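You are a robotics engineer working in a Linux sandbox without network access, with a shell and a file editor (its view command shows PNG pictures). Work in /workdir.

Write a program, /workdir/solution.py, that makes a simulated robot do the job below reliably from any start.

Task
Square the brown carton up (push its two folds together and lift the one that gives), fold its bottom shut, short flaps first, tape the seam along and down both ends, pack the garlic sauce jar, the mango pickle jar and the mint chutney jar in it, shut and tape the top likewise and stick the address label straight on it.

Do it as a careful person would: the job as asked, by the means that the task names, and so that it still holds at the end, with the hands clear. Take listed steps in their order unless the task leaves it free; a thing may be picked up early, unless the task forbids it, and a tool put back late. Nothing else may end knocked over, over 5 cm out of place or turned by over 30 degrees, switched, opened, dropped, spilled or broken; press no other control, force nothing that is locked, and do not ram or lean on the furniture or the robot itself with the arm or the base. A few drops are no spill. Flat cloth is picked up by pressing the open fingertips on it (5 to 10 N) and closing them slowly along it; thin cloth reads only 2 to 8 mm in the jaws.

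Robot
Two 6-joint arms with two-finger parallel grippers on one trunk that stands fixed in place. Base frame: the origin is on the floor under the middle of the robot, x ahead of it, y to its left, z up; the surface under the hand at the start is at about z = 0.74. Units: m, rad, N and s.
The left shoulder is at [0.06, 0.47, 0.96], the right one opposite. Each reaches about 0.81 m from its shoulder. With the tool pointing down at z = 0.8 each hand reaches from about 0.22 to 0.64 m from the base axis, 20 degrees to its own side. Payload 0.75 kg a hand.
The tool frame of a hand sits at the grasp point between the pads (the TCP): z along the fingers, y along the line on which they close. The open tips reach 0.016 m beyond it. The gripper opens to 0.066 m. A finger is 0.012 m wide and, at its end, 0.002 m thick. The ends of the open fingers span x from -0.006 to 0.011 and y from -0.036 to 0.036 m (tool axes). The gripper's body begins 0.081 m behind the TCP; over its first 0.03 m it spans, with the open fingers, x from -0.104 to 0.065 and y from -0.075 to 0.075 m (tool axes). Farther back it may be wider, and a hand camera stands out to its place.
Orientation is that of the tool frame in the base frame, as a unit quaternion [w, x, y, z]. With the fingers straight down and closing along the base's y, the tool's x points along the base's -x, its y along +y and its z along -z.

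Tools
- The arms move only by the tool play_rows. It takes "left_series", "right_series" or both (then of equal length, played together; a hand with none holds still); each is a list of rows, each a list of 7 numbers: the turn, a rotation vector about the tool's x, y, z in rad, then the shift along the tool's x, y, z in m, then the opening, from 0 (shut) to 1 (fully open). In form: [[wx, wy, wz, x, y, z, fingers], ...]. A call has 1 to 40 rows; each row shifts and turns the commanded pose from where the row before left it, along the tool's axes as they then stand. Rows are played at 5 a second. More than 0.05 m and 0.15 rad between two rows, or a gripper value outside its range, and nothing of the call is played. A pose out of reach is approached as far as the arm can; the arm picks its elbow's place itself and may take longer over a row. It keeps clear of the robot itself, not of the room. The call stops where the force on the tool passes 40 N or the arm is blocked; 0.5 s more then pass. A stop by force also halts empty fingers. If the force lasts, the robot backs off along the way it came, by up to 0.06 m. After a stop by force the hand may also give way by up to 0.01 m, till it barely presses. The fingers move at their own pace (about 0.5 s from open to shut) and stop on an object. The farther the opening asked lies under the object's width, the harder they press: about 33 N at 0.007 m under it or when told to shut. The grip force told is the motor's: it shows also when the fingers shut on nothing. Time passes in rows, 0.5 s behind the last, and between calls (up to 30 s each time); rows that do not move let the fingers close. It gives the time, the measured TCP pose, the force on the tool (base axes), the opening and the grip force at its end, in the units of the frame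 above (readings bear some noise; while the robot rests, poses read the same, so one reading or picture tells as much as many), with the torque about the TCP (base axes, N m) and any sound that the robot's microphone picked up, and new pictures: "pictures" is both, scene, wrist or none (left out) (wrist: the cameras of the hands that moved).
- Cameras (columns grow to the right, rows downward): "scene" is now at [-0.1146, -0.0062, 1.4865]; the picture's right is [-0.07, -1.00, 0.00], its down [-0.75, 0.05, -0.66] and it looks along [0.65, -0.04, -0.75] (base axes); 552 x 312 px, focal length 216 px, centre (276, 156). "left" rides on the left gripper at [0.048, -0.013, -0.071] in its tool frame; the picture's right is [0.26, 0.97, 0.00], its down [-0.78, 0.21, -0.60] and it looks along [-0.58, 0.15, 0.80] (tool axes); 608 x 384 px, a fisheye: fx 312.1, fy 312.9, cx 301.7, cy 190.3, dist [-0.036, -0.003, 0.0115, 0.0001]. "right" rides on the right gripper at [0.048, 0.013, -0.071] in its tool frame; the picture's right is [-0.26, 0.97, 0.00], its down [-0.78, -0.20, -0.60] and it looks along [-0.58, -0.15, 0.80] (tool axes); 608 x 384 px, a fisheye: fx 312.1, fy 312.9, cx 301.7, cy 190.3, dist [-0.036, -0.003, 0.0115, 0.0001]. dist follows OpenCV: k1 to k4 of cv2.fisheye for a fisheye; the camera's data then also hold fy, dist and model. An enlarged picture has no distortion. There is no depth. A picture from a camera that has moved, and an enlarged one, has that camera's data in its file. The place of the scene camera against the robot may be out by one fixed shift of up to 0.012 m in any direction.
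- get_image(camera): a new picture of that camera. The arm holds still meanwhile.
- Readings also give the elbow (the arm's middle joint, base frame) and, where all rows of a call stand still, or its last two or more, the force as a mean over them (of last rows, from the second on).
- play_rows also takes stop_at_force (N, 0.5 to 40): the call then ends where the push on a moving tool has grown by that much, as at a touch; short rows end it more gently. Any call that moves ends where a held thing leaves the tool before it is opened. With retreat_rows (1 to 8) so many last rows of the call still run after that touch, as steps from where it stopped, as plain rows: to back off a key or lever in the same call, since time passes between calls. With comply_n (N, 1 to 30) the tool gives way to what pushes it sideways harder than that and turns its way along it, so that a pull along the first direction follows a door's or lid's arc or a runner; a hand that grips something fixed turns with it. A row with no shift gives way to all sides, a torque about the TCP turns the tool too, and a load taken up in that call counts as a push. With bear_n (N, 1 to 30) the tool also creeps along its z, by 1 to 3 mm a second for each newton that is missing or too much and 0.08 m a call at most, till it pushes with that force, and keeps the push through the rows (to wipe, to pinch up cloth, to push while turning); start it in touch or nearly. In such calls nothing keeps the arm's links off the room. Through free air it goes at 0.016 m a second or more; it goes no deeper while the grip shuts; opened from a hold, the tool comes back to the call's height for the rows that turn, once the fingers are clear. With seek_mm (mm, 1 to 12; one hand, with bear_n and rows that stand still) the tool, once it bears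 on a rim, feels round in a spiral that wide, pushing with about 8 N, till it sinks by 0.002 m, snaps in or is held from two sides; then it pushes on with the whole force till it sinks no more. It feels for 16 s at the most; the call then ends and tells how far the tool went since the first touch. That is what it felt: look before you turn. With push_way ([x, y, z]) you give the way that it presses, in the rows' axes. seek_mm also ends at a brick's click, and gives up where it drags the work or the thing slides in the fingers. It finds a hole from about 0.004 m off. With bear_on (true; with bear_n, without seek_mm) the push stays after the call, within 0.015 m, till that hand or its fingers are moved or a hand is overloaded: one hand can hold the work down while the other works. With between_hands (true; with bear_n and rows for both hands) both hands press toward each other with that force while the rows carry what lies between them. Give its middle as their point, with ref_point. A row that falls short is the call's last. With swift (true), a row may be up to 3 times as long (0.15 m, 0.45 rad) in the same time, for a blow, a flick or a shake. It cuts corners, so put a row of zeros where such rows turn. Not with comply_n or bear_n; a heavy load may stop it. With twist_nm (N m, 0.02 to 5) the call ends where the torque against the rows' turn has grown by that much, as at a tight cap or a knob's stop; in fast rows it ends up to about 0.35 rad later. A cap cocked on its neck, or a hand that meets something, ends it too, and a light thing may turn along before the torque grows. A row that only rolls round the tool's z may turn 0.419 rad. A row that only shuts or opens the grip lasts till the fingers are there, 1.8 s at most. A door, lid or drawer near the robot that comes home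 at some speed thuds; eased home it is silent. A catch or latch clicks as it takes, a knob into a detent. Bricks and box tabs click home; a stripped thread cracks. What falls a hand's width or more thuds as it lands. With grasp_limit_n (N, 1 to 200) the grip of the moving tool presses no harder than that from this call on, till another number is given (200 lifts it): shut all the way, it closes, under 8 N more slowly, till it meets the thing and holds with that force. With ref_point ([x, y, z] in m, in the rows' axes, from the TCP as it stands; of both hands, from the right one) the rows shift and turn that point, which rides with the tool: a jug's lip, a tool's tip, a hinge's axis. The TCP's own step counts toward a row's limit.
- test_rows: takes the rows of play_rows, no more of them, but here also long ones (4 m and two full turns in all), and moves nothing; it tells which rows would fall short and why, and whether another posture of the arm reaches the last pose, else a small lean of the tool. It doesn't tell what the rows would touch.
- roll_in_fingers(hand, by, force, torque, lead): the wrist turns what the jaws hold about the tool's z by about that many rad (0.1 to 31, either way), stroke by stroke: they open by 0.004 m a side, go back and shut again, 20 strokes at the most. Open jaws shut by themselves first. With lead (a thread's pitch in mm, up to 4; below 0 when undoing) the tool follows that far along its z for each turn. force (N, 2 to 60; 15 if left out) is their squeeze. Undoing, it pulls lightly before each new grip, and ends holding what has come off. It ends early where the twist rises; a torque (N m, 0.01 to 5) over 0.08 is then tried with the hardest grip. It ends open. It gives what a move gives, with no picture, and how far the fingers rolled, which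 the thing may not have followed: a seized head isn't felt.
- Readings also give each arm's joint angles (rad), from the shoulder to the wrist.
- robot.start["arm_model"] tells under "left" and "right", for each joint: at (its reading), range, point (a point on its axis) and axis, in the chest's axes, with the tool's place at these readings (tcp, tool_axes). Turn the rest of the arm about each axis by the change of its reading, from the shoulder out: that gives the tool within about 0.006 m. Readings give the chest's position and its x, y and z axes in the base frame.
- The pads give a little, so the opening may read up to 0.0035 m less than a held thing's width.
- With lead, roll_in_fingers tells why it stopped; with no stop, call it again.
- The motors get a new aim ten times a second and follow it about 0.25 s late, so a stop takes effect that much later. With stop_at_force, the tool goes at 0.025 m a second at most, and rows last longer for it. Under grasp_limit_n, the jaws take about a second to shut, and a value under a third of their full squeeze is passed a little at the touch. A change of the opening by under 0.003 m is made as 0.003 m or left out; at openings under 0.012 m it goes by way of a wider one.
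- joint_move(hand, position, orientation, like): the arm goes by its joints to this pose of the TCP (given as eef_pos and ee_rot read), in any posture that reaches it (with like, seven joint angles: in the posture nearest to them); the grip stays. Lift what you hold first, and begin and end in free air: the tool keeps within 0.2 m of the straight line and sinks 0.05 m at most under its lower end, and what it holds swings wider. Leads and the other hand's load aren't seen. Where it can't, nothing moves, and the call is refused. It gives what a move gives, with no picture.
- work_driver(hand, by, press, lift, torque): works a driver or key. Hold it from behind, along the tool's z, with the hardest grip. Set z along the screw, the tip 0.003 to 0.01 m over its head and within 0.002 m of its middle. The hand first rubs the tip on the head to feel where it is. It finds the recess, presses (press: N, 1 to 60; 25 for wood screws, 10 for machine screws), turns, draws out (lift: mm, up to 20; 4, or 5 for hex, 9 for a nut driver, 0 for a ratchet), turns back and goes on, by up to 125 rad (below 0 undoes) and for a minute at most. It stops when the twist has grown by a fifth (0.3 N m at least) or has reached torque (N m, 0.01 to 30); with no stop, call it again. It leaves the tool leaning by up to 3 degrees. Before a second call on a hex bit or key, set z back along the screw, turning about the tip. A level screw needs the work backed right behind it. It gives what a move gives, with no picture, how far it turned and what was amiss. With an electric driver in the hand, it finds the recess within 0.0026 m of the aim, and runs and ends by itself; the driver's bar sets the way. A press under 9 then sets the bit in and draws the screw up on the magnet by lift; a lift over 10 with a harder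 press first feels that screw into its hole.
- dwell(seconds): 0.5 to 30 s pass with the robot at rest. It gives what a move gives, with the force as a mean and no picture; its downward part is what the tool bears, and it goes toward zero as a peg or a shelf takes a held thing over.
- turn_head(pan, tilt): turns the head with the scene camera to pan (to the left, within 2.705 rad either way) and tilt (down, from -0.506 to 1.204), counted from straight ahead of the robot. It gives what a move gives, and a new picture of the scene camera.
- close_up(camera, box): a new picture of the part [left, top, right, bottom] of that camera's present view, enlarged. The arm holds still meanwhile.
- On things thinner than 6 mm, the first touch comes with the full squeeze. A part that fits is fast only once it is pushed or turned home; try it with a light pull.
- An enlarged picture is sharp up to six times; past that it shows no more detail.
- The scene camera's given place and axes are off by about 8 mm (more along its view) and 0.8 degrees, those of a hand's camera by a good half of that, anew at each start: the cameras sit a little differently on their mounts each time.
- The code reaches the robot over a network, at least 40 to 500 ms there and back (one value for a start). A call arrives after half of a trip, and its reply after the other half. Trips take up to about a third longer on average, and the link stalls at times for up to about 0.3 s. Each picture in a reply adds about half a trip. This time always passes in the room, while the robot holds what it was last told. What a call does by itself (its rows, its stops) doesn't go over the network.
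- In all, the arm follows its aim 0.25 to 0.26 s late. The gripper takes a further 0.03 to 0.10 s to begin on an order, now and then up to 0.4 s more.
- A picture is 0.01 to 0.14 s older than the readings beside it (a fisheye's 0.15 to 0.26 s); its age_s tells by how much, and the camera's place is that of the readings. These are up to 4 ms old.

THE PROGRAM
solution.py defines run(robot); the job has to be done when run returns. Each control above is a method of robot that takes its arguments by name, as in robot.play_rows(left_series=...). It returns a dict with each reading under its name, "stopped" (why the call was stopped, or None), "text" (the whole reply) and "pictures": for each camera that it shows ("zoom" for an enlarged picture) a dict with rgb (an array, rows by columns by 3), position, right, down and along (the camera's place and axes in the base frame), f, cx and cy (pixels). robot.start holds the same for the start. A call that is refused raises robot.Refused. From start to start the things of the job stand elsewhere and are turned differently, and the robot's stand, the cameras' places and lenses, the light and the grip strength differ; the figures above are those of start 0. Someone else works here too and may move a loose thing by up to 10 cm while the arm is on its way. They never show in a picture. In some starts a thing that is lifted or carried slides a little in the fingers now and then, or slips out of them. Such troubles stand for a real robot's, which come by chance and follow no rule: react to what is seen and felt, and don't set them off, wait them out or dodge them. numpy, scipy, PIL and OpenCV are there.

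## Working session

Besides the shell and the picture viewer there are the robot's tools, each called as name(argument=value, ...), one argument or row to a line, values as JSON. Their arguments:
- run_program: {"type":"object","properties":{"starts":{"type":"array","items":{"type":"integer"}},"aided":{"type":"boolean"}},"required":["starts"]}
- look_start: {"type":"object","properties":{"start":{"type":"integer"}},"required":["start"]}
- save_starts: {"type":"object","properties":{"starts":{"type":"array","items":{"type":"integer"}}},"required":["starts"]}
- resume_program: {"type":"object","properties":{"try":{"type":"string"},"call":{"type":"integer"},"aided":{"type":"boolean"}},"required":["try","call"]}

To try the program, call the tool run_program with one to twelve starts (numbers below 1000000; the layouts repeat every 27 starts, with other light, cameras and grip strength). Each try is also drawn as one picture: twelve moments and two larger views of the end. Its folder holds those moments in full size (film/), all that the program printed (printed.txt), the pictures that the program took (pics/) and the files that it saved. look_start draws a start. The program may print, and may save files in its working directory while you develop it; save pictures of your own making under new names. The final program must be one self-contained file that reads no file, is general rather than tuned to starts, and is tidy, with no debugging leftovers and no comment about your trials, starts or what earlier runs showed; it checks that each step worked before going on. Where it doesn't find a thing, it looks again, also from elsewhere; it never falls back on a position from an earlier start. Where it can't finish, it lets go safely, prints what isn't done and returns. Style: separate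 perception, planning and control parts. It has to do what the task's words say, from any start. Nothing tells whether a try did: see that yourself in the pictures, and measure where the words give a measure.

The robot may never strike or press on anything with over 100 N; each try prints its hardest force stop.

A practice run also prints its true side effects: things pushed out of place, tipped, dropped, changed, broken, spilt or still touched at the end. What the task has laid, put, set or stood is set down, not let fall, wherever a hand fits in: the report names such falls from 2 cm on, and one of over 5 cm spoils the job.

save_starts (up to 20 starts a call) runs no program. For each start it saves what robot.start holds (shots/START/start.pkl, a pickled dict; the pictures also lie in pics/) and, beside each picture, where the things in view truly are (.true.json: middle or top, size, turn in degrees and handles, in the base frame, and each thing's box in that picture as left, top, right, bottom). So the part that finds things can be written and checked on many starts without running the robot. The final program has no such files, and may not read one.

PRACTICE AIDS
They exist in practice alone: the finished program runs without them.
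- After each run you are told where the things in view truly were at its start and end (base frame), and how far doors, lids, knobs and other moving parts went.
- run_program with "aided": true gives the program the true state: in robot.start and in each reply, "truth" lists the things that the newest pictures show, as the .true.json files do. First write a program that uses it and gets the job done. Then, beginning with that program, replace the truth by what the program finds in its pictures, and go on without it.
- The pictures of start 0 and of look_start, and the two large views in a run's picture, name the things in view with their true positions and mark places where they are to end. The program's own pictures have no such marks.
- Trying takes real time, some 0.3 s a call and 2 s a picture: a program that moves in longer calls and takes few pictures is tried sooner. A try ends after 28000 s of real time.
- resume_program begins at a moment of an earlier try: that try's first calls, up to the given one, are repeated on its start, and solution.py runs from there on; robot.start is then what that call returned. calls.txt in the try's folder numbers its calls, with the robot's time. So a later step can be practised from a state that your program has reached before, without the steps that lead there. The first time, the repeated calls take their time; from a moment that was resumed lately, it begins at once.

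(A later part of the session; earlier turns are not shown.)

```bash
cd /workdir && cat src/c_space.py src/d_plan.py
```

```text
from a_geometry import *

# ======================================================================
# Planning: free space
# ======================================================================

TABLE = 0.74


class Block:
    """A box that the arms keep clear of."""

    def __init__(self, T, size):
        self.T, self.half = T, np.asarray(size, float) / 2

    def distance(self, points):
        d = np.abs((points - self.T[:3, 3]) @ self.T[:3, :3]) - self.half
        return np.linalg.norm(np.maximum(d, 0), axis=1) + np.minimum(d.max(axis=1), 0)


def standing(middle, yaw, size):
    """A block that stands on the table."""
    return Block(pose([middle[0], middle[1], TABLE + size[2] / 2], rot(Z, yaw)), size)


PLATFORM = Block(pose([-0.125, 0, 0.7], np.eye(3)), [0.6, 1.24, 0.28])
TABLE_TOP = Block(pose([0.7, 0, TABLE - 0.1], np.eye(3)), [1.1, 3.0, 0.2])

FINGER_BALLS = np.array([[0.0, 0.001, 0.010, 0.006], [0.0, 0.005, -0.006, 0.011], [0.0, 0.017, -0.064, 0.016]]
                        + [[s * x, y, z, 0.012] for s in (-1, 1) for x, y, z in ((0.009, 0.012, -0.027), (0.016, 0.017, -0.05))])
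HAND_BALLS = np.array([[0, y, -0.088, 0.021] for y in (-0.057, -0.028, 0, 0.028, 0.057)]
                      + [[0.052, y, -0.081, 0.013] for y in (-0.013, 0.013)]
                      + [[-0.05, 0, -0.122, 0.02], [-0.083, 0, -0.114, 0.028],
                         [-0.008, 0, -0.118, 0.03], [0, 0, -0.16, 0.035], [0, 0, -0.2, 0.04]])
FINGERS = 2 * len(FINGER_BALLS)


def hand_balls(T, opening, load=None):
    """Balls (x, y, z, radius) that fill a hand at this pose, the fingers first, and what it holds."""
    finger = FINGER_BALLS + [0, opening * JAW / 2, 0, 0]
    balls = np.vstack([finger, finger * [1, -1, 1, 1], HAND_BALLS] + ([] if load is None else [load]))
    return np.column_stack([apply(T, balls[:, :3]), balls[:, 3]])


def arm_balls(hand, q, opening, load=None):
    elbow, wrist, T = links(hand, q)
    t = np.linspace(0, 1, 7)[:, None]
    line = np.vstack([wrist + t[1:] * (elbow - wrist), elbow + t[1:5] * (SHOULDER[hand] - elbow)])
    return np.vstack([hand_balls(T, opening, load), np.column_stack([line, np.full(len(line), 0.038)])])


def room_gap(balls, blocks):
    return min((float((b.distance(balls[:, :3]) - balls[:, 3]).min()) for b in blocks), default=1.0)


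def ball_gap(a, b):
    return float((np.linalg.norm(a[:, None, :3] - b[:, :3], axis=2) - a[:, 3:] - b[:, 3]).min())


def own_gap(hand, balls):
    """How far a hand and its load are from the platform and from the foot and upper part of their own arm."""
    foot = np.array([[*(SHOULDER[hand] - k * Z), r] for k, r in ((0, 0.06), (0.07, 0.08))])
    return min(room_gap(balls, [PLATFORM]), ball_gap(balls[:-10], np.vstack([foot, balls[-3:]])))


def ease(hand, q):
    """How far a posture is from the arm's limits, in rad: joint ends, full stretch and a straight wrist."""
    return min((q - JOINT_LOW).min(), (JOINT_HIGH - q).min(), (q[2] - 0.42) * 0.7, abs(q[4]) * 0.7)


def joint_paths(hand, poses):
    """The unbroken joint paths through a list of poses, one for each way of the wrist."""
    found = []
    for q in postures(hand, poses[0]):
        path = [q]
        for T in poses[1:]:
            q = inverse(hand, T, path[-1])
            if q is None or np.abs(q - path[-1]).max() > 1.2:
                break
            path.append(q)
        if len(path) == len(poses) and all(within_limits(q) for q in path):
            found.append(path)
    return found


def between(a, b, step=0.08):
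    n = int(np.abs((b - a) * [1.5, 1.5, 1, 0.6, 0.6, 0.4]).max() / step) + 2
    return [a + (b - a) * t for t in np.linspace(0, 1, n)]


def find_route(start, goal, gap, wanted=0.03):
    """Joint angles to pass on the way to a goal so that gap(q) stays near what is wanted or what the ends allow."""
    ends = [(q, min(gap(q), wanted)) for q in (start, goal)]

    def free(a, b):
        for q in between(a, b):
            needed = min(wanted, *(g + 0.03 * np.abs(q - e).max() for e, g in ends)) - 0.004
            if gap(q) < needed:
                return False
        return True

    if free(start, goal):
        return [goal]
    rng = np.random.default_rng(0)
    trees = [[[start]], [[goal]]]
    for turn in range(600):
        grown, other = trees[turn % 2], trees[1 - turn % 2]
        mix = rng.uniform()
        q = start * mix + goal * (1 - mix) + [0, -0.3, -0.1, 0, 0, 0] + rng.normal(size=6) * (0.2 + turn / 600)
        q = np.clip(q, JOINT_LOW + 0.1, JOINT_HIGH - 0.1)
        branch = min(grown, key=lambda b: np.abs(b[-1] - q).sum() + 0.5 * len(b))
        if gap(q) < wanted or not free(branch[-1], q):
            continue
        grown.append(branch + [q])
        for rest in sorted(other, key=lambda b: np.abs(b[-1] - q).sum() + 0.5 * len(b))[:2]:
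            if free(q, rest[-1]):
                route = grown[-1] + rest[::-1]
                return (route if turn % 2 == 0 else route[::-1])[1:]
    raise Trouble("there is no free way for the arm")
from c_space import *

# ======================================================================
# Planning: the carton and the tape gun
# ======================================================================

HINGE_LONG, HINGE_SHORT, CARD = 0.21, 0.14, 0.0037
HALF = np.array([HINGE_LONG / 2 + CARD, HINGE_SHORT / 2 + CARD, 0.0505])
FLAP, SLOT = 0.0705, 0.003
FAR, RIGHT, NEAR, LEFT = range(4)
OUTWARD = (Y, X, -Y, -X)
OPEN, AJAR, SHUT = (0, 0, 0, 0), (45, 88, 45, 88), (90, 90, 90, 90)


class Carton:
    """The carton's pose, the angle between its walls and the fold angles of its flaps, by side.

    Its frame lies in the middle of its walls, x along it to the right. The upper flaps are those at +z."""

    def __init__(self, K, lower=OPEN, upper=OPEN, square=90.0):
        self.K, self.lower, self.upper, self.square = K, lower, upper, square

    def but(self, **changes):
        return Carton(**{**vars(self), **changes})

    def panels(self):
        """Poses and half sizes of the four walls, the lower flaps and the upper flaps."""
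        e = HINGE_SHORT / 2 * heading(-self.square)
        corners = [-e - X * HINGE_LONG / 2, -e + X * HINGE_LONG / 2, e + X * HINGE_LONG / 2, e - X * HINGE_LONG / 2]
        poses, halves = np.tile(np.eye(4), (12, 1, 1)), np.zeros((12, 3))
        for i in range(4):
            a, b = corners[i], corners[(i + 1) % 4]
            length = np.linalg.norm(b - a)
            along = (b - a) / length
            out = np.array([-along[1], along[0], 0])
            middle, height = (a + b) / 2 + out * CARD / 2, HALF[2] - CARD * (i % 2)
            poses[i, :3], halves[i] = np.column_stack([along, out, Z, middle]), [length / 2, CARD / 2, height]
            for k, end, angles in ((4, -1, self.lower), (8, 1, self.upper)):
                t = np.radians(angles[i])
                up, face = end * Z * np.cos(t) - out * np.sin(t), out * np.cos(t) + end * Z * np.sin(t)
                poses[k + i, :3] = np.column_stack([along * end, face, up, middle + end * height * Z + up * FLAP / 2])
                halves[k + i] = [length / 2 - SLOT, CARD / 2, FLAP / 2]
        return self.K @ poses, halves

    def ends(self):
        """How far the flaps stand out below and above the walls."""
        return [FLAP * np.cos(np.radians(min(angles))) + CARD / 2 * (min(angles) > 10) for angles in (self.lower, self.upper)]

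    def block(self):
        """One block round all of it."""
        below, above = self.ends()
        return Block(self.K @ pose([0, 0, (above - below) / 2], np.eye(3)), 2 * HALF + [0, 0, above + below])

    def blocks(self):
        """A block for the walls and the lower flaps, and one for each upper flap that stands up."""
        poses, halves = self.panels()
        return [self.but(upper=SHUT).block()] + [Block(T, 2 * h) for T, h, a in zip(poses[8:], halves[8:], self.upper) if a < 80]

    def resting_height(self):
        """How high its middle is when it rests on the table with its present axes."""
        (below, above), up = self.ends(), self.K[2, :3]
        return TABLE + np.abs(up[:2]) @ HALF[:2] + max(up[2] * (HALF[2] + below), -up[2] * (HALF[2] + above))

    def placed(self, middle, yaw, roll=0.0):
        """The carton at rest at this place, rolled about its length from standing."""
        carton = self.but(K=pose([middle[0], middle[1], 0], rot(Z, yaw) @ rot(X, roll)))
        carton.K[2, 3] = carton.resting_height()
        return carton

    def turned_over(self):
        """The same carton, told from its other end."""
        lower, upper = ([a[NEAR], a[RIGHT], a[FAR], a[LEFT]] for a in (self.upper, self.lower))
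        return Carton(self.K @ pose([0, 0, 0], rot(X, 180)), lower, upper, 180 - self.square)

    def yaw(self):
        return yaw_of(self.K[:3, 0])

    def path_to(self, goal, roll=0.0, height=0.13):
        """The carton's states as it is slid to a goal or, with a roll about its length, lifted, rolled and set down."""
        start, yaw = self.K, (goal.yaw() - self.yaw() + 180) % 360 - 180
        path = []
        for t in np.linspace(0, 1, int(max(abs(roll) / 15, abs(yaw) / 12, 1)) + 2):
            state = self.but(K=pose(start[:3, 3] * (1 - t) + goal.K[:3, 3] * t, rot(Z, yaw * t) @ start[:3, :3] @ rot(X, roll * t)))
            if roll:
                state.K[2, 3] = max(state.resting_height() + 0.02, TABLE + height)
            path.append(state)
        return [self] + path + [goal] if roll else path


# The gun's frame lies in its middle: x from the handle to the nose, z from its side plate to its roll.
ROLLER, ROLLER_RADIUS = np.array([0.1415, -0.0505, 0.0]), 0.012
GUN_BALLS = np.array([[0.035 + 0.03 * np.cos(t), 0.008 + 0.03 * np.sin(t), 0, 0.031] for t in np.radians(np.arange(0, 360, 60))]
                     + [[0.1415, -0.0505, z, 0.014] for z in (-0.016, 0.016)] + [[0.105, -0.035, z, 0.02] for z in (-0.012, 0.012)]
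                     + [[x, -0.017, 0, 0.018] for x in (-0.05, -0.08, -0.11, -0.14)])


def gun_grip(flip, slant=33.0):
    """The tool's pose in the gun's frame when it holds the handle."""
    return pose([-0.04, -0.017, -0.007], axes(lean(X, slant), y=flip * Y))


def held_balls(grip, balls):
    return np.column_stack([apply(np.linalg.inv(grip), balls[:, :3]), balls[:, 3]])


# ======================================================================
# Planning: the hands' ways
# ======================================================================

class Way:
    """A joint path for one hand and how good it is: 1 with room and ease to spare, under 0 if it cannot be taken."""

    def __init__(self, hand, poses, path, opening, load, merit, note):
        self.hand, self.poses, self.path, self.merit, self.note = hand, poses, path, merit, note
        self.grips = list(np.broadcast_to(opening, len(poses)))
        self.balls = [arm_balls(hand, q, g, load) for q, g in zip(path, self.grips)]


def find_ways(hand, choices, opening, blocks, work=None, load=None, tight=None):
    """Ways for (poses, cost, note) choices, the best first.

    For each pose, work holds blocks that only fingers and load may touch, and tight holds blocks that the fingers pass closely."""
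    ways = []
    for poses, cost, note in choices:
        for path in joint_paths(hand, poses):
            merit = min(min(ease(hand, q) for q in path) / 0.25, 1.0)
            if merit < 0:
                continue
            way = Way(hand, poses, path, opening, load, merit, note)
            gaps = [room_gap(np.vstack(way.balls), blocks)] + [own_gap(hand, b) for b in way.balls]
            for i, balls in enumerate(way.balls):
                gaps.append(0.01 + room_gap(balls[FINGERS:FINGERS + len(HAND_BALLS)], [TABLE_TOP] + (work[i] if work else [])))
                gaps.append(3 * room_gap(balls[:FINGERS], tight[i] if tight else []))
            way.merit = min(merit, min(gaps) / 0.03)
            if way.merit > 0:
                way.merit -= cost
                ways.append(way)
    return best_first(ways)


def best_first(ways):
    return sorted(ways, key=lambda w: -w.merit)


def best_pair(choices, most=12):
    """Of pairs of lists of left and right ways, the best two ways that keep the arms apart when they are taken in step."""
    best = None
    for a, b in itertools.chain(*(itertools.product(lefts[:most], rights[:most]) for lefts, rights in choices)):
        merit = min(a.merit, b.merit) + 0.2 * max(a.merit, b.merit)
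        if best is None or merit > best[0]:
            gap = min(ball_gap(p, q) for p, q in zip(a.balls, b.balls))
            merit += min(gap / 0.03 - 1, 0)
            if gap > 0 and (best is None or merit > best[0]):
                best = (merit, a, b)
    if best is None:
        raise Trouble("the hands find no way round the carton")
    return best[1:]


def way_beside(ways, balls):
    """The best of these ways that keeps clear of the other arm's balls."""
    for way in ways:
        way.merit += min(ball_gap(np.vstack(way.balls), balls) / 0.03 - 1, 0)
    ways = [way for way in best_first(ways) if ball_gap(np.vstack(way.balls), balls) > 0.005]
    if not ways:
        raise Trouble("the hands are in each other's way")
    return ways[0]


def on_end_wall(carton, side, spot, R, gap):
    normal = side * carton.K[:3, 0]
    return put([0, 0, TIP], apply(carton.K, [side * HALF[0], *spot]) + normal * (gap + 0.006 * abs(R[:, 0] @ normal)), R)


def squeeze_steps(path):
    """The carton's state and the fingertips' distance from it as the hands come, carry it and leave."""
    return list(zip([path[0]] * 2 + path + [path[-1]] * 2, [0.03, 0.01] + [0.0] * len(path) + [0.01, 0.03]))


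def plan_roll(path, blocks):
    """Ways for rolling the carton between its end walls: open fingertips, square to one wall, turn it, and shut ones are its pivot."""
    steps, spot = squeeze_steps(path), (-0.028, 0.006)
    work = [c.blocks() for c, _ in steps]
    turners, pivots = [], []
    for hand, side in zip(HANDS, (-1, 1)):
        turning, resting = [], []
        for turn, tilt in itertools.product(range(0, 360, 45), (-8, 0, 8)):
            R = axes(-side * X, x=Z) @ rot(Z, turn) @ rot(Y, tilt)
            turning.append(([on_end_wall(c, side, spot, c.K[:3, :3] @ R, gap) for c, gap in steps], 0.02 * abs(tilt), (turn, tilt)))
        for tilt, turn, flip in itertools.product((45, 60), (-60, -30, 0, 30, 60), (1, -1)):
            R = axes(rot(X, turn) @ lean(-side * X, 90 - tilt), x=flip * X)
            resting.append(([on_end_wall(c, side, spot, rot(Z, c.yaw()) @ R, gap) for c, gap in steps], 0.002 * (abs(turn) + tilt - 45), (tilt, turn, flip)))
        turners.append(find_ways(hand, turning, 0.8, blocks, work))
        pivots.append(find_ways(hand, resting, 0.0, blocks, work))
    return best_pair([(turners[0], pivots[1]), (pivots[0], turners[1])])


def plan_pinch(path, flaps, asides, blocks):
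    """Ways for moving the carton by one of these flaps, told by their panels, pinched so far from its middle."""
    states, ways = [path[0]] + path + [path[-1]], []
    panels = [c.panels() for c in states]
    for hand, flap in itertools.product(HANDS, flaps):
        choices = []
        for slant, flip, aside in itertools.product(range(-60, 61, 15), (1, -1), asides):
            R = axes(rot(Y, slant) @ -Z, y=flip * Y)
            G = put([0, 0, TIP], [-aside * np.sign(R[0, 2] + 1e-6), 0, FLAP / 2 - 0.026], R)
            back = shifted(G, 0.045 * Z + 0.02 * (Z - R[:, 2]) * (aside > 0))
            holds = [back] + [G] * len(path) + [back]
            choices.append(([poses[flap] @ T for (poses, _), T in zip(panels, holds)], 0.003 * abs(slant) + aside, (flap, slant, flip, aside)))
        others = [[Block(T, 2 * h) for i, (T, h) in enumerate(zip(*p)) if i != flap] for p in panels]
        ways += find_ways(hand, choices, 0.45, blocks, [c.blocks() for c in states], tight=others)
    return best_first(ways)


class Lid:
    """Hand poses for work on the upper end of the standing carton. Its frame lies in the middle of the rim."""

    # The tape's track: the roller's place along and over the lid, the handle's rise, and the push along and upward.
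    STROKE = ((0.155, 0.03, 115, 0, 0), (0.135, -0.04, 122, 0, 0), (0.1207, -0.04, 122, -7, 0), (0.1207, 0.0, 114, -7, 0),
              (0.1207, 0.018, 103, -1, 0), (0.1, 0.024, 90, 0, 0), (0.1, 0.014, 85, 0, -10), (0.04, 0.014, 72, 0, -10),
              (-0.03, 0.014, 55, 0, -9), (-0.085, 0.014, 42, 0, -8),
              (-0.106, 0.014, 38, 0, -7), (-0.118, 0.018, 36, 0, 0), (-0.127, 0.002, 35, 0, 0), (-0.1207, -0.004, 35, 6, 0),
              (-0.1207, -0.044, 35, 6, 0), (-0.125, -0.04, 48, 0, 0), (-0.16, 0.04, 55, 0, 0))
    TACKED, CROSSED = 8, 10

    def __init__(self, carton, half_turn=False):
        self.carton = carton.but(K=carton.K @ pose([0, 0, 0], rot(Z, 180 * half_turn)))
        self.T = self.carton.K @ pose(HALF[2] * Z, np.eye(3))

    def blocks(self, angles):
        return self.carton.but(upper=angles).blocks()

    @staticmethod
    def on_flap(side, angle, radius):
        """A point on the outer face of a flap that is folded by this angle, and the face's normal."""
        out, t = OUTWARD[side], np.radians(angle)
        hinge = out * (HALF[1 - side % 2] - CARD / 2) - Z * CARD * (side % 2)
        normal = out * np.cos(t) + Z * np.sin(t)
        return hinge + radius * (Z * np.cos(t) - out * np.sin(t)) + normal * CARD / 2, normal

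    def touch(self, point, normal, R, finger=0.0):
        return self.T @ put([0, finger, TIP], point + normal * 0.006 * abs(R[:, 0] @ normal), R)

    def fold(self, side, angles, flip, radius=0.052):
        """Fingertips that lead a flap through these angles, always nearly square to it, from a pose clear of it."""
        out, poses = OUTWARD[side], []
        for angle, gap in [(angles[0], 0.04)] + [(a, 0.0) for a in angles]:
            point, normal = self.on_flap(side, angle, radius)
            poses.append(self.touch(point + gap * normal, normal, axes(lean(-out, np.interp(angle, [0, 60, 90], [78, 30, 15])), x=flip * out)))
        return poses

    def hook(self, flip, rise):
        """Poses, openings and flap angles as one finger holds the right flap down and the other starts the far flap over it."""
        keys = [((0.064, 0.028, 0.1), (0.09, 0.122), 14, 0), ((0.064, 0.028, 0.03), (0.09, 0.052), 14, 0),
                ((0.064, 0.028, -0.008), (0.09, 0.014), 14, 0), ((0.064, 0.026, -0.009), (0.072, 0.031), 14, 0),
                ((0.064, 0.016, -0.011), (0.053, 0.03), 8, 25), ((0.064, 0.006, -0.013), (0.031, 0.027), 0, 48),
                ((0.064, 0.014, -0.003), (0.06, 0.036), 0, 20), ((0.066, 0.012, 0.02), (0.068, 0.05), 0, 20), ((0.075, 0.008, 0.11), (0.064, 0.14), 0, 20)]
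        poses, grips = [], []
        for inner, outer, yaw, _ in keys:
            z = lean(-heading(yaw), 90 - rise)
            span = np.r_[0, np.subtract(outer, inner[1:])]
            span[0] = -(span @ z) / z[0]
            gap = min(np.linalg.norm(span), JAW)
            poses.append(self.T @ put([0, -flip * gap / 2, TIP], inner, axes(z, y=flip * span)))
            grips.append(gap / JAW)
        return poses, grips, [key[3] for key in keys]

    def shut(self, flip, rise, yaw):
        """Poses and flap angles as the shut fingers, coming from the right, lead the far flap down and leave it."""
        R = axes(lean(-heading(yaw), 90 - rise), y=flip * rot(Z, yaw) @ Y)
        poses, angles = [], (25, 25, 40, 55, 70, 85, 100, 55)
        for angle, gap in zip(angles, (0.04, 0.012, 0, 0, 0, 0, 0, 0.05)):
            point, normal = self.on_flap(FAR, angle, 0.054)
            poses.append(self.touch(point + gap * normal + X * 0.012 * (angle / 90) ** 2, normal, R))
        return poses, angles

    def holds(self, spots, turns, above):
        """Choices of open fingertips over and on the lid, leaning this many degrees round from its length."""
        choices = []
        for (x, y), turn, slant, flip in itertools.product(spots, turns, (20, 30, 40, 50), (1, -1)):
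            R = axes(lean(heading(turn), slant), y=flip * heading(turn + 90))
            choices.append(([self.touch(np.array([x, y, CARD / 2 + h]), Z, R) for h in (above, 0.0)], 0.005 * slant, (x, y, turn, slant, flip)))
        return choices

    def stroke(self, grip):
        """Poses of the hand that leads the gun up the right wall, over the lid and down the left wall, and the roller's pushes."""
        poses, pushes = [], []
        for x, z, rise, along, up in self.STROKE:
            gun = put(ROLLER, [x, 0, z], rot(Y, rise) @ np.column_stack([X, Z, -Y]))
            poses.append(self.T @ gun @ grip)
            pushes.append(self.T[:3, :3] @ [along, 0, up])
        return poses, pushes


def plan_taping(carton, grips, blocks):
    """The gun hand's way, and the other hand's ways for holding the flaps shut at first and the carton still at last."""
    lid = Lid(carton)
    strokes = [way for i, grip in enumerate(grips) for way in find_ways(
        "right", [(lid.stroke(grip)[0], 0, i)], 0.33, blocks, [lid.blocks(SHUT)] * len(lid.STROKE), held_balls(grip, GUN_BALLS))]
    if not strokes:
        raise Trouble("the gun cannot be led over the carton")
    stroke, flat = best_first(strokes)[0], [lid.blocks(SHUT)] * 2
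    first = [(p, cost + 0.01 * abs(note[2]), note) for p, cost, note in lid.holds([(-0.035, 0), (-0.06, 0)], (-15, 0, 15), 0.09)]
    last = lid.holds([(x, y) for x in (-0.04, 0.0, 0.04) for y in (0, 0.03)], (-90, -60, -30), 0.05)
    return (stroke, way_beside(find_ways("left", first, 1.0, blocks, flat), np.vstack(stroke.balls[:lid.TACKED])),
            way_beside(find_ways("left", last, 1.0, blocks, flat), np.vstack(stroke.balls[lid.CROSSED - 1:])))
```

```bash
cd /workdir && cat src/e_see.py src/f_job.py && cat dev.py
```

```text
from d_plan import *

# ======================================================================
# Perception: pictures
# ======================================================================


class View:
    """A picture and the camera that took it. Colours are told by their tint: log red/green and green/blue against the table's."""

    def __init__(self, picture, T=None, table_tint=None):
        self.rgb = np.asarray(picture["rgb"])
        self.given = pose(picture["position"], Rotation.from_matrix(
            np.column_stack([picture["right"], picture["down"], picture["along"]])).as_matrix())
        self.T = self.given if T is None else T
        self.f = np.array([picture["f"], picture.get("fy") or picture["f"]])
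        self.centre = np.array([picture["cx"], picture["cy"]]) - 0.5
        self.dist = picture["dist"] if picture.get("model") == "fisheye" else None
        self.log = np.log(cv2.GaussianBlur(self.rgb.astype(np.float32), (0, 0), 0.7) + 6)
        ratios = self.log[..., :2] - self.log[..., 1:]
        if table_tint is None:
            lit = ratios[(self.log[..., 1] > 4.2) & (ratios[..., 1] > -0.05)]
            table_tint = np.median(lit[lit[:, 0] <= np.percentile(lit[:, 0], 12)], axis=0)
        self.table_tint = table_tint
        self.tint = ratios - table_tint
        self.brown = np.clip((self.tint.sum(axis=2) - 0.03) / 0.49, 0, 1)

    def _bend(self, t):
        k, s = self.dist, t * t
        return 1 + s * (k[0] + s * (k[1] + s * (k[2] + s * k[3])))

    def project(self, points, T=None):
        T = self.T if T is None else T
        p = (np.asarray(points, float) - T[:3, 3]) @ T[:3, :3]
        if self.dist is None:
            return self.centre + self.f * p[..., :2] / np.maximum(p[..., 2:], 1e-3)
        r = np.linalg.norm(p[..., :2], axis=-1, keepdims=True) + 1e-12
        t = np.arctan2(r, p[..., 2:])
        return self.centre + self.f * p[..., :2] * t * self._bend(np.minimum(t, 1.5)) / r

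    def rays(self, pixels):
        v = (np.asarray(pixels, float) - self.centre) / self.f
        z = np.ones_like(v[..., :1])
        if self.dist is not None:
            t = d = np.linalg.norm(v, axis=-1, keepdims=True) + 1e-12
            for _ in range(6):
                t = d / self._bend(t)
            v, z = v / d * np.sin(t), np.cos(t)
        return np.concatenate([v, z], -1) @ self.T[:3, :3].T

    def on_level(self, pixels, height):
        v = self.rays(pixels)
        return self.T[:3, 3] + v * (height - self.T[2, 3]) / np.minimum(v[..., 2:], -1e-3)

    def inside(self, pixels, margin=2):
        return ((pixels >= margin) & (pixels < np.array(self.rgb.shape[1::-1]) - 1 - margin)).all(axis=-1)

    def sample(self, image, pixels):
        grid = pixels.astype(np.float32)
        return cv2.remap(image, grid[..., 0], grid[..., 1], cv2.INTER_LINEAR, borderMode=cv2.BORDER_CONSTANT)


# ======================================================================
# Perception: fitting the carton's panels to pictures
# ======================================================================

def edge_samples(halves, step=0.012):
    """Points on the edges of boxes: the box, the point and the edge's direction in its axes."""
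    owner, points, ways = [], [], []
    for i, half in enumerate(halves):
        for axis, s, t in itertools.product(range(3), (-1, 1), (-1, 1)):
            n = int(2 * half[axis] / step)
            if n:
                p = np.tile(half * np.roll([0, s, t], axis), (n, 1))
                p[:, axis] = half[axis] * (2 * (np.arange(n) + 0.5) / n - 1)
                owner += [i] * n
                points.append(p)
                ways.append(np.tile(np.eye(3)[axis], (n, 1)))
    return np.array(owner), np.vstack(points), np.vstack(ways)


def placed(poses, owner, points):
    return np.einsum("nij,nj->ni", poses[owner, :3, :3], points) + poses[owner, :3, 3]


def first_hits(origin, rays, poses, halves):
    """How far each ray goes till it meets a box (infinite if it meets none), and which."""
    start = np.einsum("bji,bj->bi", poses[:, :3, :3], origin - poses[:, :3, 3])[:, None]
    way = rays @ poses[:, :3, :3] + 1e-12
    a, b = (-halves[:, None] - start) / way, (halves[:, None] - start) / way
    near, far = np.minimum(a, b).max(axis=2), np.maximum(a, b).min(axis=2)
    near = np.where((near <= far) & (near > 0), near, np.inf)
    return near.min(axis=0), near.argmin(axis=0)


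def match_outline(view, poses, halves, samples, reach):
    """Points on the model's outline, the picture's normals there, and where brown ends along them."""
    owner, points, ways = samples
    world = placed(poses, owner, points)
    pixels = view.project(world)
    tangent = view.project(placed(poses, owner, points + 0.001 * ways)) - pixels
    normal = tangent[:, ::-1] * [1, -1] / (np.linalg.norm(tangent, axis=1, keepdims=True) + 1e-9)
    solid = [np.isfinite(first_hits(view.T[:3, 3], view.rays(pixels + k * normal), poses, halves)[0]) for k in (-0.3, 0.3, -4, 4)]
    keep = (solid[0] != solid[1]) & (solid[0] == solid[2]) & (solid[1] == solid[3]) & view.inside(pixels)
    normal *= np.where(solid[0], 1, -1)[:, None]
    keep = np.flatnonzero(keep)
    if not len(keep):
        return keep, np.zeros((0, 2)), np.zeros(0), 0
    steps = np.arange(-reach - 4, reach + 5)
    line = pixels[keep, None] + steps[:, None] * normal[keep, None]
    brown, light = view.sample(view.brown, line), view.sample(view.log[..., 1], line)
    seen = view.inside(line)
    fall = brown[:, 2:-6] + brown[:, 3:-5] - brown[:, 5:-3] - brown[:, 6:-2]
    good = (brown[:, :-8] > 0.7) & (brown[:, 8:] < 0.5) & (light[:, 8:] > light[:, :-8] - 0.6) & (light[:, 8:] > 3.9)
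    score = fall * (good & seen[:, :-8] & seen[:, 8:]) * (1 - 0.5 * np.abs(steps[4:-4]) / reach)
    best, row = np.clip(score.argmax(axis=1), 1, 2 * reach - 1), np.arange(len(keep))
    before, peak, after = (fall[row, best + k] for k in (-1, 0, 1))
    offset = best - reach + np.clip((after - before) / (2 * np.maximum(2 * peak - before - after, 1e-3)), -1, 1)
    found = score[row, best] > 0.3
    return keep[found], normal[keep[found]], ((pixels[keep] * normal[keep]).sum(axis=1) + offset)[found], len(keep)


def gauss_newton(misfit, x, rounds=3):
    """Lessen misfit(x), which gives errors that may hold outliers and errors that are sure, both in standard deviations."""
    for _ in range(rounds):
        loose, sure = misfit(x)
        errors = np.r_[loose, sure]
        slopes = np.column_stack([(np.concatenate(misfit(x + d)) - errors) / 1e-3 for d in np.eye(len(x)) * 1e-3])
        weight = np.r_[1 / (1 + (loose / 2) ** 2), np.ones(len(sure))]
        normal = slopes.T @ (slopes * weight[:, None])
        x = x - np.linalg.solve(normal, slopes.T @ (weight * errors))
    return x, normal


def fit_outline(views, build, count, reaches):
    """Fit count numbers, each about 0 +- 1, so that build's panels and camera poses match the views. Also the share that matches."""
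    x = np.zeros(count)
    samples = edge_samples(build(x)[1])
    for reach in reaches:
        poses, halves, cameras = build(x)
        matches = []
        for view, T in zip(views, cameras):
            view.T = T
            matches.append(match_outline(view, poses, halves, samples, reach))

        def misfit(x):
            poses, _, cameras = build(x)
            errors = [(view.project(placed(poses, samples[0][i], samples[1][i]), T) * normal).sum(axis=1) - goal
                      for view, T, (i, normal, goal, _) in zip(views, cameras, matches)]
            return np.concatenate(errors) / max(reach / 4, 0.7), x

        x, normal = gauss_newton(misfit, x)
    for view, T in zip(views, build(x)[2]):
        view.T = T
    return x, normal, misfit(x)[0] * max(reach / 4, 0.7), matches


def nudged(T, x):
    """A pose shifted by the first three numbers and turned about its origin by the last three."""
    return pose(T[:3, 3] + x[:3], rot_exp(x[3:6]) @ T[:3, :3])


def lying_flat(middle, yaw, square=2.0):
    """The pose of the carton when it lies on its front wall."""
    return pose([middle[0], middle[1], TABLE + CARD + HINGE_SHORT / 2 * np.sin(np.radians(square))], rot(Z, yaw) @ rot(X, -90))
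from b_control import *
from d_plan import *

# ======================================================================
# The job
# ======================================================================

HOME = {"left": pose([0.25, 0.42, 1.08], axes(lean(X, 10), x=-X)), "right": pose([0.25, -0.42, 1.08], axes(lean(X, 10), x=-X))}
OTHER = {"left": "right", "right": "left"}


class Worker:
    """Moves the hands about the table without touching what is known to be on it."""

    def __init__(self, arms, table):
        self.arms, self.table = arms, table
        self.load = {h: None for h in HANDS}

    def balls(self, hand, q=None, opening=None):
        arm = self.arms.arm[hand]
        return arm_balls(hand, arm.aim if q is None else q, arm.opening if opening is None else opening, self.load[hand])

    def go(self, left=None, right=None, grips=None):
        """Bring the arms to these joint angles by free ways, together where that is safe."""
        goals = {h: q for h, q in zip(HANDS, (left, right)) if q is not None}
        grips = {h: (grips or {}).get(h, self.arms.arm[h].opening) for h in HANDS}
        wide = {h: max(grips[h], self.arms.arm[h].opening) for h in HANDS}
        blocks = self.table.blocks() + [self.table.carton.block(), TABLE_TOP]
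        for order in itertools.permutations(goals):
            where, routes = {h: self.arms.arm[h].aim for h in HANDS}, {}
            try:
                for h in order:
                    other = self.balls(OTHER[h], where[OTHER[h]], wide[OTHER[h]])

                    def gap(q):
                        balls = self.balls(h, q, wide[h])
                        return min(room_gap(balls, blocks), own_gap(h, balls), ball_gap(balls, other))

                    routes[h] = find_route(where[h], goals[h], gap)
                    where[h] = goals[h]
                break
            except Trouble:
                routes = None
        if routes is None:
            raise Trouble("there is no free way for the arms")
        swept = [np.vstack([self.balls(h, q, wide[h]) for a, b in zip([self.arms.arm[h].aim] + r, r) for q in between(a, b, 0.2)])
                 for h, r in routes.items()]
        turns = [routes] if len(routes) == 2 and ball_gap(*swept) > 0.02 else [{h: r} for h, r in routes.items()]
        for turn in turns:
            if not self.arms.swing(**turn, grips=grips):
                raise Trouble("an arm was stopped on its way")

    def home(self, *hands):
        self.go(**{h: postures(h, HOME[h])[0] for h in hands or HANDS})


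class Job(Worker):
    """The steps of the job."""

    def squeeze(self, path, ways, force):
        """Take the carton between both hands and lead it through these states."""
        arms = self.arms
        arms.note("squeeze", *ways)
        self.go(*[way.path[0] for way in ways], grips={way.hand: way.grips[0] for way in ways})
        pushes = np.array([c.K[:3, 0] * force * (gap == 0) for c, gap, _ in squeeze_steps(path)])
        left, right = (arms.bearing(way.hand, way.poses, side * pushes) for way, side in zip(ways, (1, -1)))
        arms.watch(left[1:], right[1:], speed=0.07)
        self.table.carton = path[-1]
        self.home()

    def slide(self, middle, yaw):
        """Slide the standing carton to a place between both hands."""
        path = self.table.carton.path_to(self.table.carton.placed(middle, yaw))
        self.squeeze(path, plan_slide(path, self.table.blocks()), 5.0)
        self.table.find_carton()

    def flip(self):
        """Turn the standing carton over where it stands."""
        carton = self.table.carton
        path = carton.path_to(carton.placed(carton.K[:3, 3], carton.yaw(), 180), -180, 0.19)
        self.squeeze(path, plan_flip(path, self.table.blocks()), 10.0)
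        self.table.carton = self.table.carton.turned_over()
        self.table.find_carton()

    def take_gun(self, flip):
        arms, grip = self.arms, gun_grip(flip)
        T = self.table.gun @ grip
        way = find_ways("right", [([shifted(T, 0.1 * Z), T], 0, None)], 0.75, self.table.blocks(but="gun"))[0]
        self.go(right=way.path[0], grips={"right": 0.75})
        arms.move(right=shifted(T, 0.025 * Z))
        arms.settle("right")
        arms.move(right=T, speed=0.05)
        arms.grip(right=0.0)
        self.table.gun_lifted = True
        arms.move(right=way.poses[0], speed=0.1)
        self.gun_grip = self.table.find_gun_grip(grip)
        self.load["right"] = held_balls(self.gun_grip, GUN_BALLS)

    def return_gun(self):
        arms, T = self.arms, self.table.gun @ self.table.find_gun_grip(self.gun_grip)
        way = find_ways("right", [([shifted(T, 0.1 * Z), T], 0, None)], 0.33, self.table.blocks())[0]
        self.go(right=way.path[0])
        arms.trace(right=[shifted(T, 0.02 * Z), shifted(T, -0.002 * Z)], speed=0.06)
        arms.grip(right=0.75)
        self.load["right"], self.table.gun_lifted = None, False
        arms.move(right=way.poses[0], speed=0.1)

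    def hold_lid(self, way, force):
        self.go(left=way.path[0], grips={"left": 1.0})
        self.arms.settle("left")
        self.arms.trace(left=[way.poses[1]] + self.arms.bearing("left", way.poses[1:], -force * Z), speed=0.05)

    def leave_lid(self, way):
        self.arms.trace(left=way.poses[::-1], speed=0.06)

    def tape(self):
        """Lay one strip from the right wall over the seam to the left wall."""
        arms, table = self.arms, self.table
        flips = (1, -1)
        stroke = plan_taping(table.carton, [gun_grip(flip) for flip in flips], table.blocks(but="gun"))[0]
        self.take_gun(flips[stroke.note])
        stroke, first, last = plan_taping(table.carton, [self.gun_grip], table.blocks())
        arms.note("tape", stroke, first, last)
        lid = Lid(table.carton)
        self.go(right=stroke.path[0])
        self.hold_lid(first, 20.0)
        table.carton = table.carton.but(upper=SHUT)
        self.gun_grip = table.find_gun_grip(self.gun_grip)
        poses = arms.bearing("right", *lid.stroke(self.gun_grip), apply(np.linalg.inv(self.gun_grip), ROLLER))
        arms.roll(lid, self.gun_grip, poses, 1, lid.TACKED)
        self.leave_lid(first)
        self.home("left")
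        arms.roll(lid, self.gun_grip, poses, lid.TACKED, lid.CROSSED)
        self.hold_lid(last, 20.0)
        arms.roll(lid, self.gun_grip, poses, lid.CROSSED, None)
        self.leave_lid(last)
        self.home("left")
        self.return_gun()
        self.home("right")
import sys,time,pickle
sys.path.insert(0,'/workdir/src')
from b_control import *
from lib import project,ray,hit
np.set_printoptions(precision=4,suppress=True,linewidth=170)
class Dev(Arms):
    def __init__(s,robot,state=None):
        s.heard=[];s.truth={};s.scene=robot.start.get('pictures',{}).get('scene');s.take(robot.start);s.ncall=0
        if state is None: Arms.__init__(s,robot)
        else:
            s.robot=robot;s.halted=None;d=pickle.load(open(state,'rb'));s.arm=d['arm'];s.scene=d['scene'];s.truth={**d['truth'],**s.truth};s.mem=d.get('mem')
            for h in HANDS:
                if not hasattr(s.arm[h],'zero'):s.arm[h].zero=np.zeros(6)
    def take(s,r):
        for t in r.get('truth') or []: s.truth[t['name']]=t
        Arms.take(s,{'text':'',**r})
        ex=[l for l in r.get('text','').split('\n') if l and not l.startswith(('time_s','left_','right_','chest','head pan','stops so far','left joints','right joints','stopped','truth','picture','Picture'))]
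        if ex and getattr(s,'verbose',True) and 'left_eef_pos' in r and r is not getattr(getattr(s,'robot',None),'start',r):print('NOTE',[e[:160] for e in ex][:3])
        return r
    def save(s,name,/,**mem):
        pickle.dump(dict(arm=s.arm,scene={k:v for k,v in s.scene.items() if k!='rgb'},truth=s.truth,mem=mem),open(name+'.pkl','wb'));print('saved',name,'t',s.reading['time_s'])
    def play(s,paths,**kw):
        ok=Arms.play(s,paths,**kw)
        if not ok:print('HALTED',s.halted[:150])
        return ok
    def zoom(s,P,half=0.25):
        c=s.scene;u,v=project(c,P);w=half*c['f']/np.linalg.norm(np.asarray(P)-c['position']);h=w*312/552
        return s.take(s.robot.close_up(camera='scene',box=[float(max(0,u-w)),float(max(0,v-h)),float(min(552,u+w)),float(min(312,v+h))]))
    def pic(s,cam): return s.take(s.robot.get_image(camera=cam))['pictures'][cam]
    def sq(s):
        for t in s.reading.get('truth') or []:
            if t['name'] in('brown carton left wall','brown carton right wall'):return t['now']
            if t['name']=='brown carton back wall':return 180-t['now']
        return -1
    def st(s,tag='',hands=HANDS):
        T=s.reading.get('truth') or []
        D={''.join(w[0] for w in t['name'].split()[2:4]):t['now'] for t in T if 'now' in t and 'flap' in t['name']}
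        c=[t for t in T if t['name']=='brown carton']
        print(tag,'sq=%g'%s.sq(),' '.join('%s=%g'%(k,v) for k,v in sorted(D.items()) if abs(v)>1),*['C%s y%g t%g'%(t['centre'],t['yaw'],t['tilt']) for t in c],*['%s e%s F%s'%(h[0],np.round(s.miss(h)*1e3).astype(int),np.round(s.reading[h+'_wrist_force']).astype(int)) for h in hands])
    def cframe(s):
        c=s.truth['brown carton'];C=np.array(c['centre']);C[2]=0.74;u=heading(c['yaw']);return C,u,np.cross(Z,u)
    def goto(s,left=None,right=None,grips=None):
        return s.swing(**{h:[postures(h,T)[0]] for h,T in zip(HANDS,(left,right)) if T is not None},grips=grips)
def campose(h,pos,tgt,near=None):
    m=1 if h=='right' else -1
    Rt=np.column_stack([unit([-0.26*m,0.97,0]),unit([-0.78,-0.2*m,-0.6]),unit([-0.58,-0.15*m,0.8])])
    al=unit(np.asarray(tgt)-pos);best=None
    for k in range(0,360,10):
        dn=rot(al,k)@unit(np.cross(al,[0.3,0.9,0.1]));Rw=np.column_stack([np.cross(dn,al),dn,al])
        U,_,V=np.linalg.svd(Rw@Rt.T);T=put([0.048,0.013*m,-0.071],pos,U@V)
        for q in postures(h,T)[:1]:
            if within_limits(q,0.1):
                c=T[2,2]+0.1*abs(q[5])+0.1*abs(q[3])
                if best is None or c<best[0]:best=(c,T)
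def best_posture(h,poses):
    best=None
    for q0 in postures(h,poses[0]):
        q=q0;m=9
        for T in poses:
            q=inverse(h,T,q)
            if q is None:m=-9;break
            m=min(m,(q-JOINT_LOW).min(),(JOINT_HIGH-q).min(),abs(q[4])-0.1)
        if best is None or m>best[0]:best=(m,q0)
    return best
def gunpose(p,s,psi):
    t=np.radians(psi);gg=-(np.cos(t)*s+np.sin(t)*Z);ll=-np.sin(t)*s+np.cos(t)*Z
    return put(ROLLER,p,np.column_stack([gg,ll,np.cross(gg,ll)]))

def wzoom(b,h,P,half):
    c=b.pic(h);u,v=project(c,P);w=max(40,half*c['f']/np.linalg.norm(np.asarray(P)-c['position']));hh=w*0.7
    return b.robot.close_up(camera=h,box=[float(max(0,u-w)),float(max(0,v-hh)),float(min(608,u+w)),float(min(384,v+hh))])
def gunfit(t,guess):
    c=np.array(t['centre']);h=np.array(t['handles'][0])-c
    def f(v):
        R=rot_exp(v)@guess[:3,:3]
        return np.r_[(R@[-0.094,-0.017,0]-h)*1e3,np.degrees(np.arccos(R[2,2]))-t['tilt'],((yaw_of(R[:,0])-t['yaw']+180)%360-180)*np.hypot(*R[:2,0])]
    r=least_squares(f,np.zeros(3)+1e-3);return pose(c,rot_exp(r.x)@guess[:3,:3])
from f_job import *
class TrueTable:
    def __init__(s,b,carton=None):s.b=b;s.carton=carton;s.gun_lifted=False;s.gun=pose([0.477,-0.486,0.767],rot(Z,16));s.fake=type(b.robot).__name__=='Fake';s.skip=()
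    def named(s,but=None):
        return {k:Block(pose(t['centre'],rot(Z,t['yaw'])),t['size']) for k,t in s.b.truth.items() if 'size' in t and 'centre' in t and 'brown' not in k and 'address' not in k and 'towel' not in k and k not in s.skip and not(but and but in k) and not('gun' in k and s.gun_lifted)}
    def blocks(s,but=None):return list(s.named(but).values())
    def find_carton(s):
        s.b.zoom(s.carton.K[:3,3],0.22)
        if not s.fake:
            K=upright(s.b,True);y=yaw_of(K[:3,0]);y+=180*round((s.carton.yaw()-y)/180);print('carton moved by',((K[:3,3]-s.carton.K[:3,3])*1e3).round(),'%.1f'%(y-s.carton.yaw()));s.carton=s.carton.placed(K[:3,3],y);s.b.st('   ',[])
    def find_gun_grip(s,H):
        b=s.b;b.zoom(b.pose('right')[:3,3],0.25)
        if s.fake:return H
        G=gunfit(b.truth['red tape gun'],b.pose('right')@np.linalg.inv(H));H=np.linalg.inv(G)@b.pose('right')
        print('H',H[:3,3],H[:3,2],H[:3,1],'beta %.1f'%np.degrees(np.arctan2(H[0,2],-H[2,2])));return H
def _note(s,tag,*ways):print(tag,[(w.note,round(float(w.merit),2)) for w in ways])
def _roll(b,lid,H,poses,i0,i1):
    for i in list(range(len(poses)))[i0:i1]:
        b.heard=[];b.verbose=False;b.trace(right=[poses[i]],speed=0.04);G=np.linalg.inv(lid.T)@b.pose('right')@np.linalg.inv(H);line='%d read %s'%(i,(apply(G,ROLLER)*1e3).round())
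        if i in getattr(b,'shots',()):b.zoom(lid.T[:3,3],0.22)
        else:b.take(b.robot.get_image(camera='scene')) if getattr(b,'every',0) else 0
        if any(t['name']=='red tape gun' for t in b.reading['truth']) and type(b.robot).__name__!='Fake':
            G=gunfit(b.truth['red tape gun'],b.pose('right')@np.linalg.inv(H));Hn=np.linalg.inv(G)@b.pose('right');line+=' true %s beta %.1f'%((apply(np.linalg.inv(lid.T)@G,ROLLER)*1e3).round(),np.degrees(np.arctan2(Hn[0,2],-Hn[2,2])))
        c=b.truth['brown carton'];print(line,'t6 %.2f'%(b.reading['right_torque']@b.pose('right')[:3,2]),b.gap('right'),b.heard,c['centre'][:2],c['yaw']);b.verbose=True
Dev.note=_note;Dev.roll=_roll
def carton_pose(b,quiet=False):
    """Fit the tube's pose to whatever parts the newest truth lists."""
    L={t['name'][13:]:t for t in b.reading['truth'] if t['name'].startswith('brown carton') and 'inside' not in t['name']}
    th=np.radians(b.sq());e=np.array([np.cos(th),-np.sin(th),0])*0.07
    mid={'':np.array([0,0.0018,0])-e,'front':np.array([0,0.0018,0])-e,'back':e-[0,0.0018,0],'left':np.array([-0.1068,0,0]),'right':np.array([0.1068,0,0])}
    M=[];P=[]
    for n,t in L.items():
        w=n.split()
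        if not w or w[1]=='wall':M.append(mid[w[0] if w else '']);P.append(t['centre'])
        else:M.append(mid[w[0]]+Z*0.0505*(1 if w[1]=='top' else -1));P.append(t['pivot'])
    M=np.array(M);P=np.array(P);U,S,V=np.linalg.svd((P-P.mean(0)).T@(M-M.mean(0)));R=U@np.diag([1,1,np.linalg.det(U@V)])@V
    K=pose(P.mean(0)-R@M.mean(0),R)
    if not quiet:print('K',K[:3,3],'yaw %.1f'%yaw_of(K[:3,0]),'z',K[:3,2],'n',len(M),'res %.4f'%np.abs(apply(K,M)-P).max())
    return K
def explain(way,tab):
    names=list(tab.named())
    print(way.hand,way.note,'merit %.2f'%way.merit)
    for q,balls in zip(way.path,way.balls):
        g={n.split()[-2][:5]:room_gap(balls,[bl]) for n,bl in zip(names,tab.blocks())};g['own']=own_gap(way.hand,balls);g['table']=room_gap(balls[FINGERS:],[TABLE_TOP])
        print('   ',q.round(2),'ease %.2f'%ease(way.hand,q),{k:round(float(v),3) for k,v in g.items() if v<0.04})
from e_see import *
def draw(v,poses,halves,scale=1,col=(0,0,255)):
    im=cv2.resize(v.rgb,None,fx=scale,fy=scale,interpolation=cv2.INTER_CUBIC).copy();o,p,w=edge_samples(halves,0.004);W=placed(poses,o,p);d=W-v.T[:3,3];n=np.linalg.norm(d,axis=1)
    vis=first_hits(v.T[:3,3],d/n[:,None],poses,halves)[0]>n-0.001
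    for x,y in ((v.project(W[vis])+0.5)*scale-0.5).round().astype(int):
        if 0<=x<im.shape[1] and 0<=y<im.shape[0]:im[y,x]=col
    return im
def show(ims,cols,name='/workdir/tmp/m.png'):
    H=max(i.shape[0] for i in ims);W=max(i.shape[1] for i in ims);ims=[np.pad(i,((0,H-i.shape[0]),(0,W-i.shape[1]),(0,0))) for i in ims];ims+=[ims[0]*0]*(-len(ims)%cols)
    cv2.imwrite(name,np.vstack([np.hstack(ims[i:i+cols]) for i in range(0,len(ims),cols)])[...,::-1])
def truth_of(n):
    import json
    th={}
    for c in('left','right','scene'):
        for t in json.load(open(f'/workdir/shots/{n}/pics/000_{c}.true.json'))['things']:th[t['name']]=t
    return th

ZERO0={'left':np.radians([-0.1,-0.3,0.3,-0.4,0.1,-2.0]),'right':np.radians([-1.7,-0.6,0.5,4.6,-0.2,-1.8])}
def cal0(b):
    for h in HANDS:b.set_zero(h,ZERO0[h])
def flap_tip(K,end,i,alpha,r,tilt,ysign=1,off=0.0):
    """open fingertips on the outer face of a flap folded by alpha"""
    out=K[:3,:3]@[Y,X,-Y,-X][i];up=end*K[:3,2];t=np.radians(alpha)
    hinge=K[:3,3]+up*(HALF[2]-CARD*(i%2))+out*(HALF[1-i%2]-CARD/2)
    d=up*np.cos(t)-out*np.sin(t);n=out*np.cos(t)+up*np.sin(t)
    R=axes(lean(-out,tilt),x=ysign*out)
    return put([0,0,TIP],hinge+d*r+n*(CARD/2+0.006*abs(R[:,0]@n)+off),R)

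def upright(b,quiet=False):
    K=carton_pose(b,quiet);y=yaw_of(K[:3,0]);return pose(K[:3,3],rot(Z,y))
def best(ways,what=''):
    print(what,[(x.note,round(float(x.merit),2)) for x in ways[:4]]);return ways[0]
class Taper:
    def __init__(s,b,K,H,top=0.913):
        s.b=b;s.K=K;s.H=H;s.s=-K[:3,0];s.c=np.r_[K[:2,3],top];s.seen=set(b.truth);s.fake=type(b.robot).__name__=='Fake'
    def __call__(s,a,up,psi,side=0):return gunpose(s.c+a*s.s+up*Z+side*np.cross(Z,s.s),s.s,psi)@s.H
    def rep(s,t,z=True,at=0.0,half=0.2):
        b=s.b
        if z:b.zoom(s.c+at*s.s,half)
        b.st(t)
        for k,v in b.truth.items():
            if k not in s.seen:print('NEW',v);s.seen.add(k)
        G=b.pose('right')@np.linalg.inv(s.H);p=apply(G,ROLLER)-s.c
        print('     read roller s %.4f r %.4f up %.4f psi %.1f'%(p@s.s,p@np.cross(Z,s.s),p[2],np.degrees(np.arctan2(-G[2,0],-G[:3,0]@s.s))),end=' ')
        if z and not s.fake and any(t['name']=='red tape gun' for t in b.reading['truth']):
            G=gunfit(b.truth['red tape gun'],G);p=apply(G,ROLLER)-s.c;Hn=np.linalg.inv(G)@b.pose('right')
            print('true s %.4f r %.4f up %.4f'%(p@s.s,p@np.cross(Z,s.s),p[2]),'beta %.1f'%np.degrees(np.arctan2(Hn[0,2],-Hn[2,2])),end='')
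        print()
def _watch(b,left,right,speed):
    n=getattr(b,'chunk',99)
    for i in range(0,len(left),n):
        b.trace(left[i:i+n],right[i:i+n],speed=speed)
        if n<99:b.st(i)
Dev.watch=_watch
```

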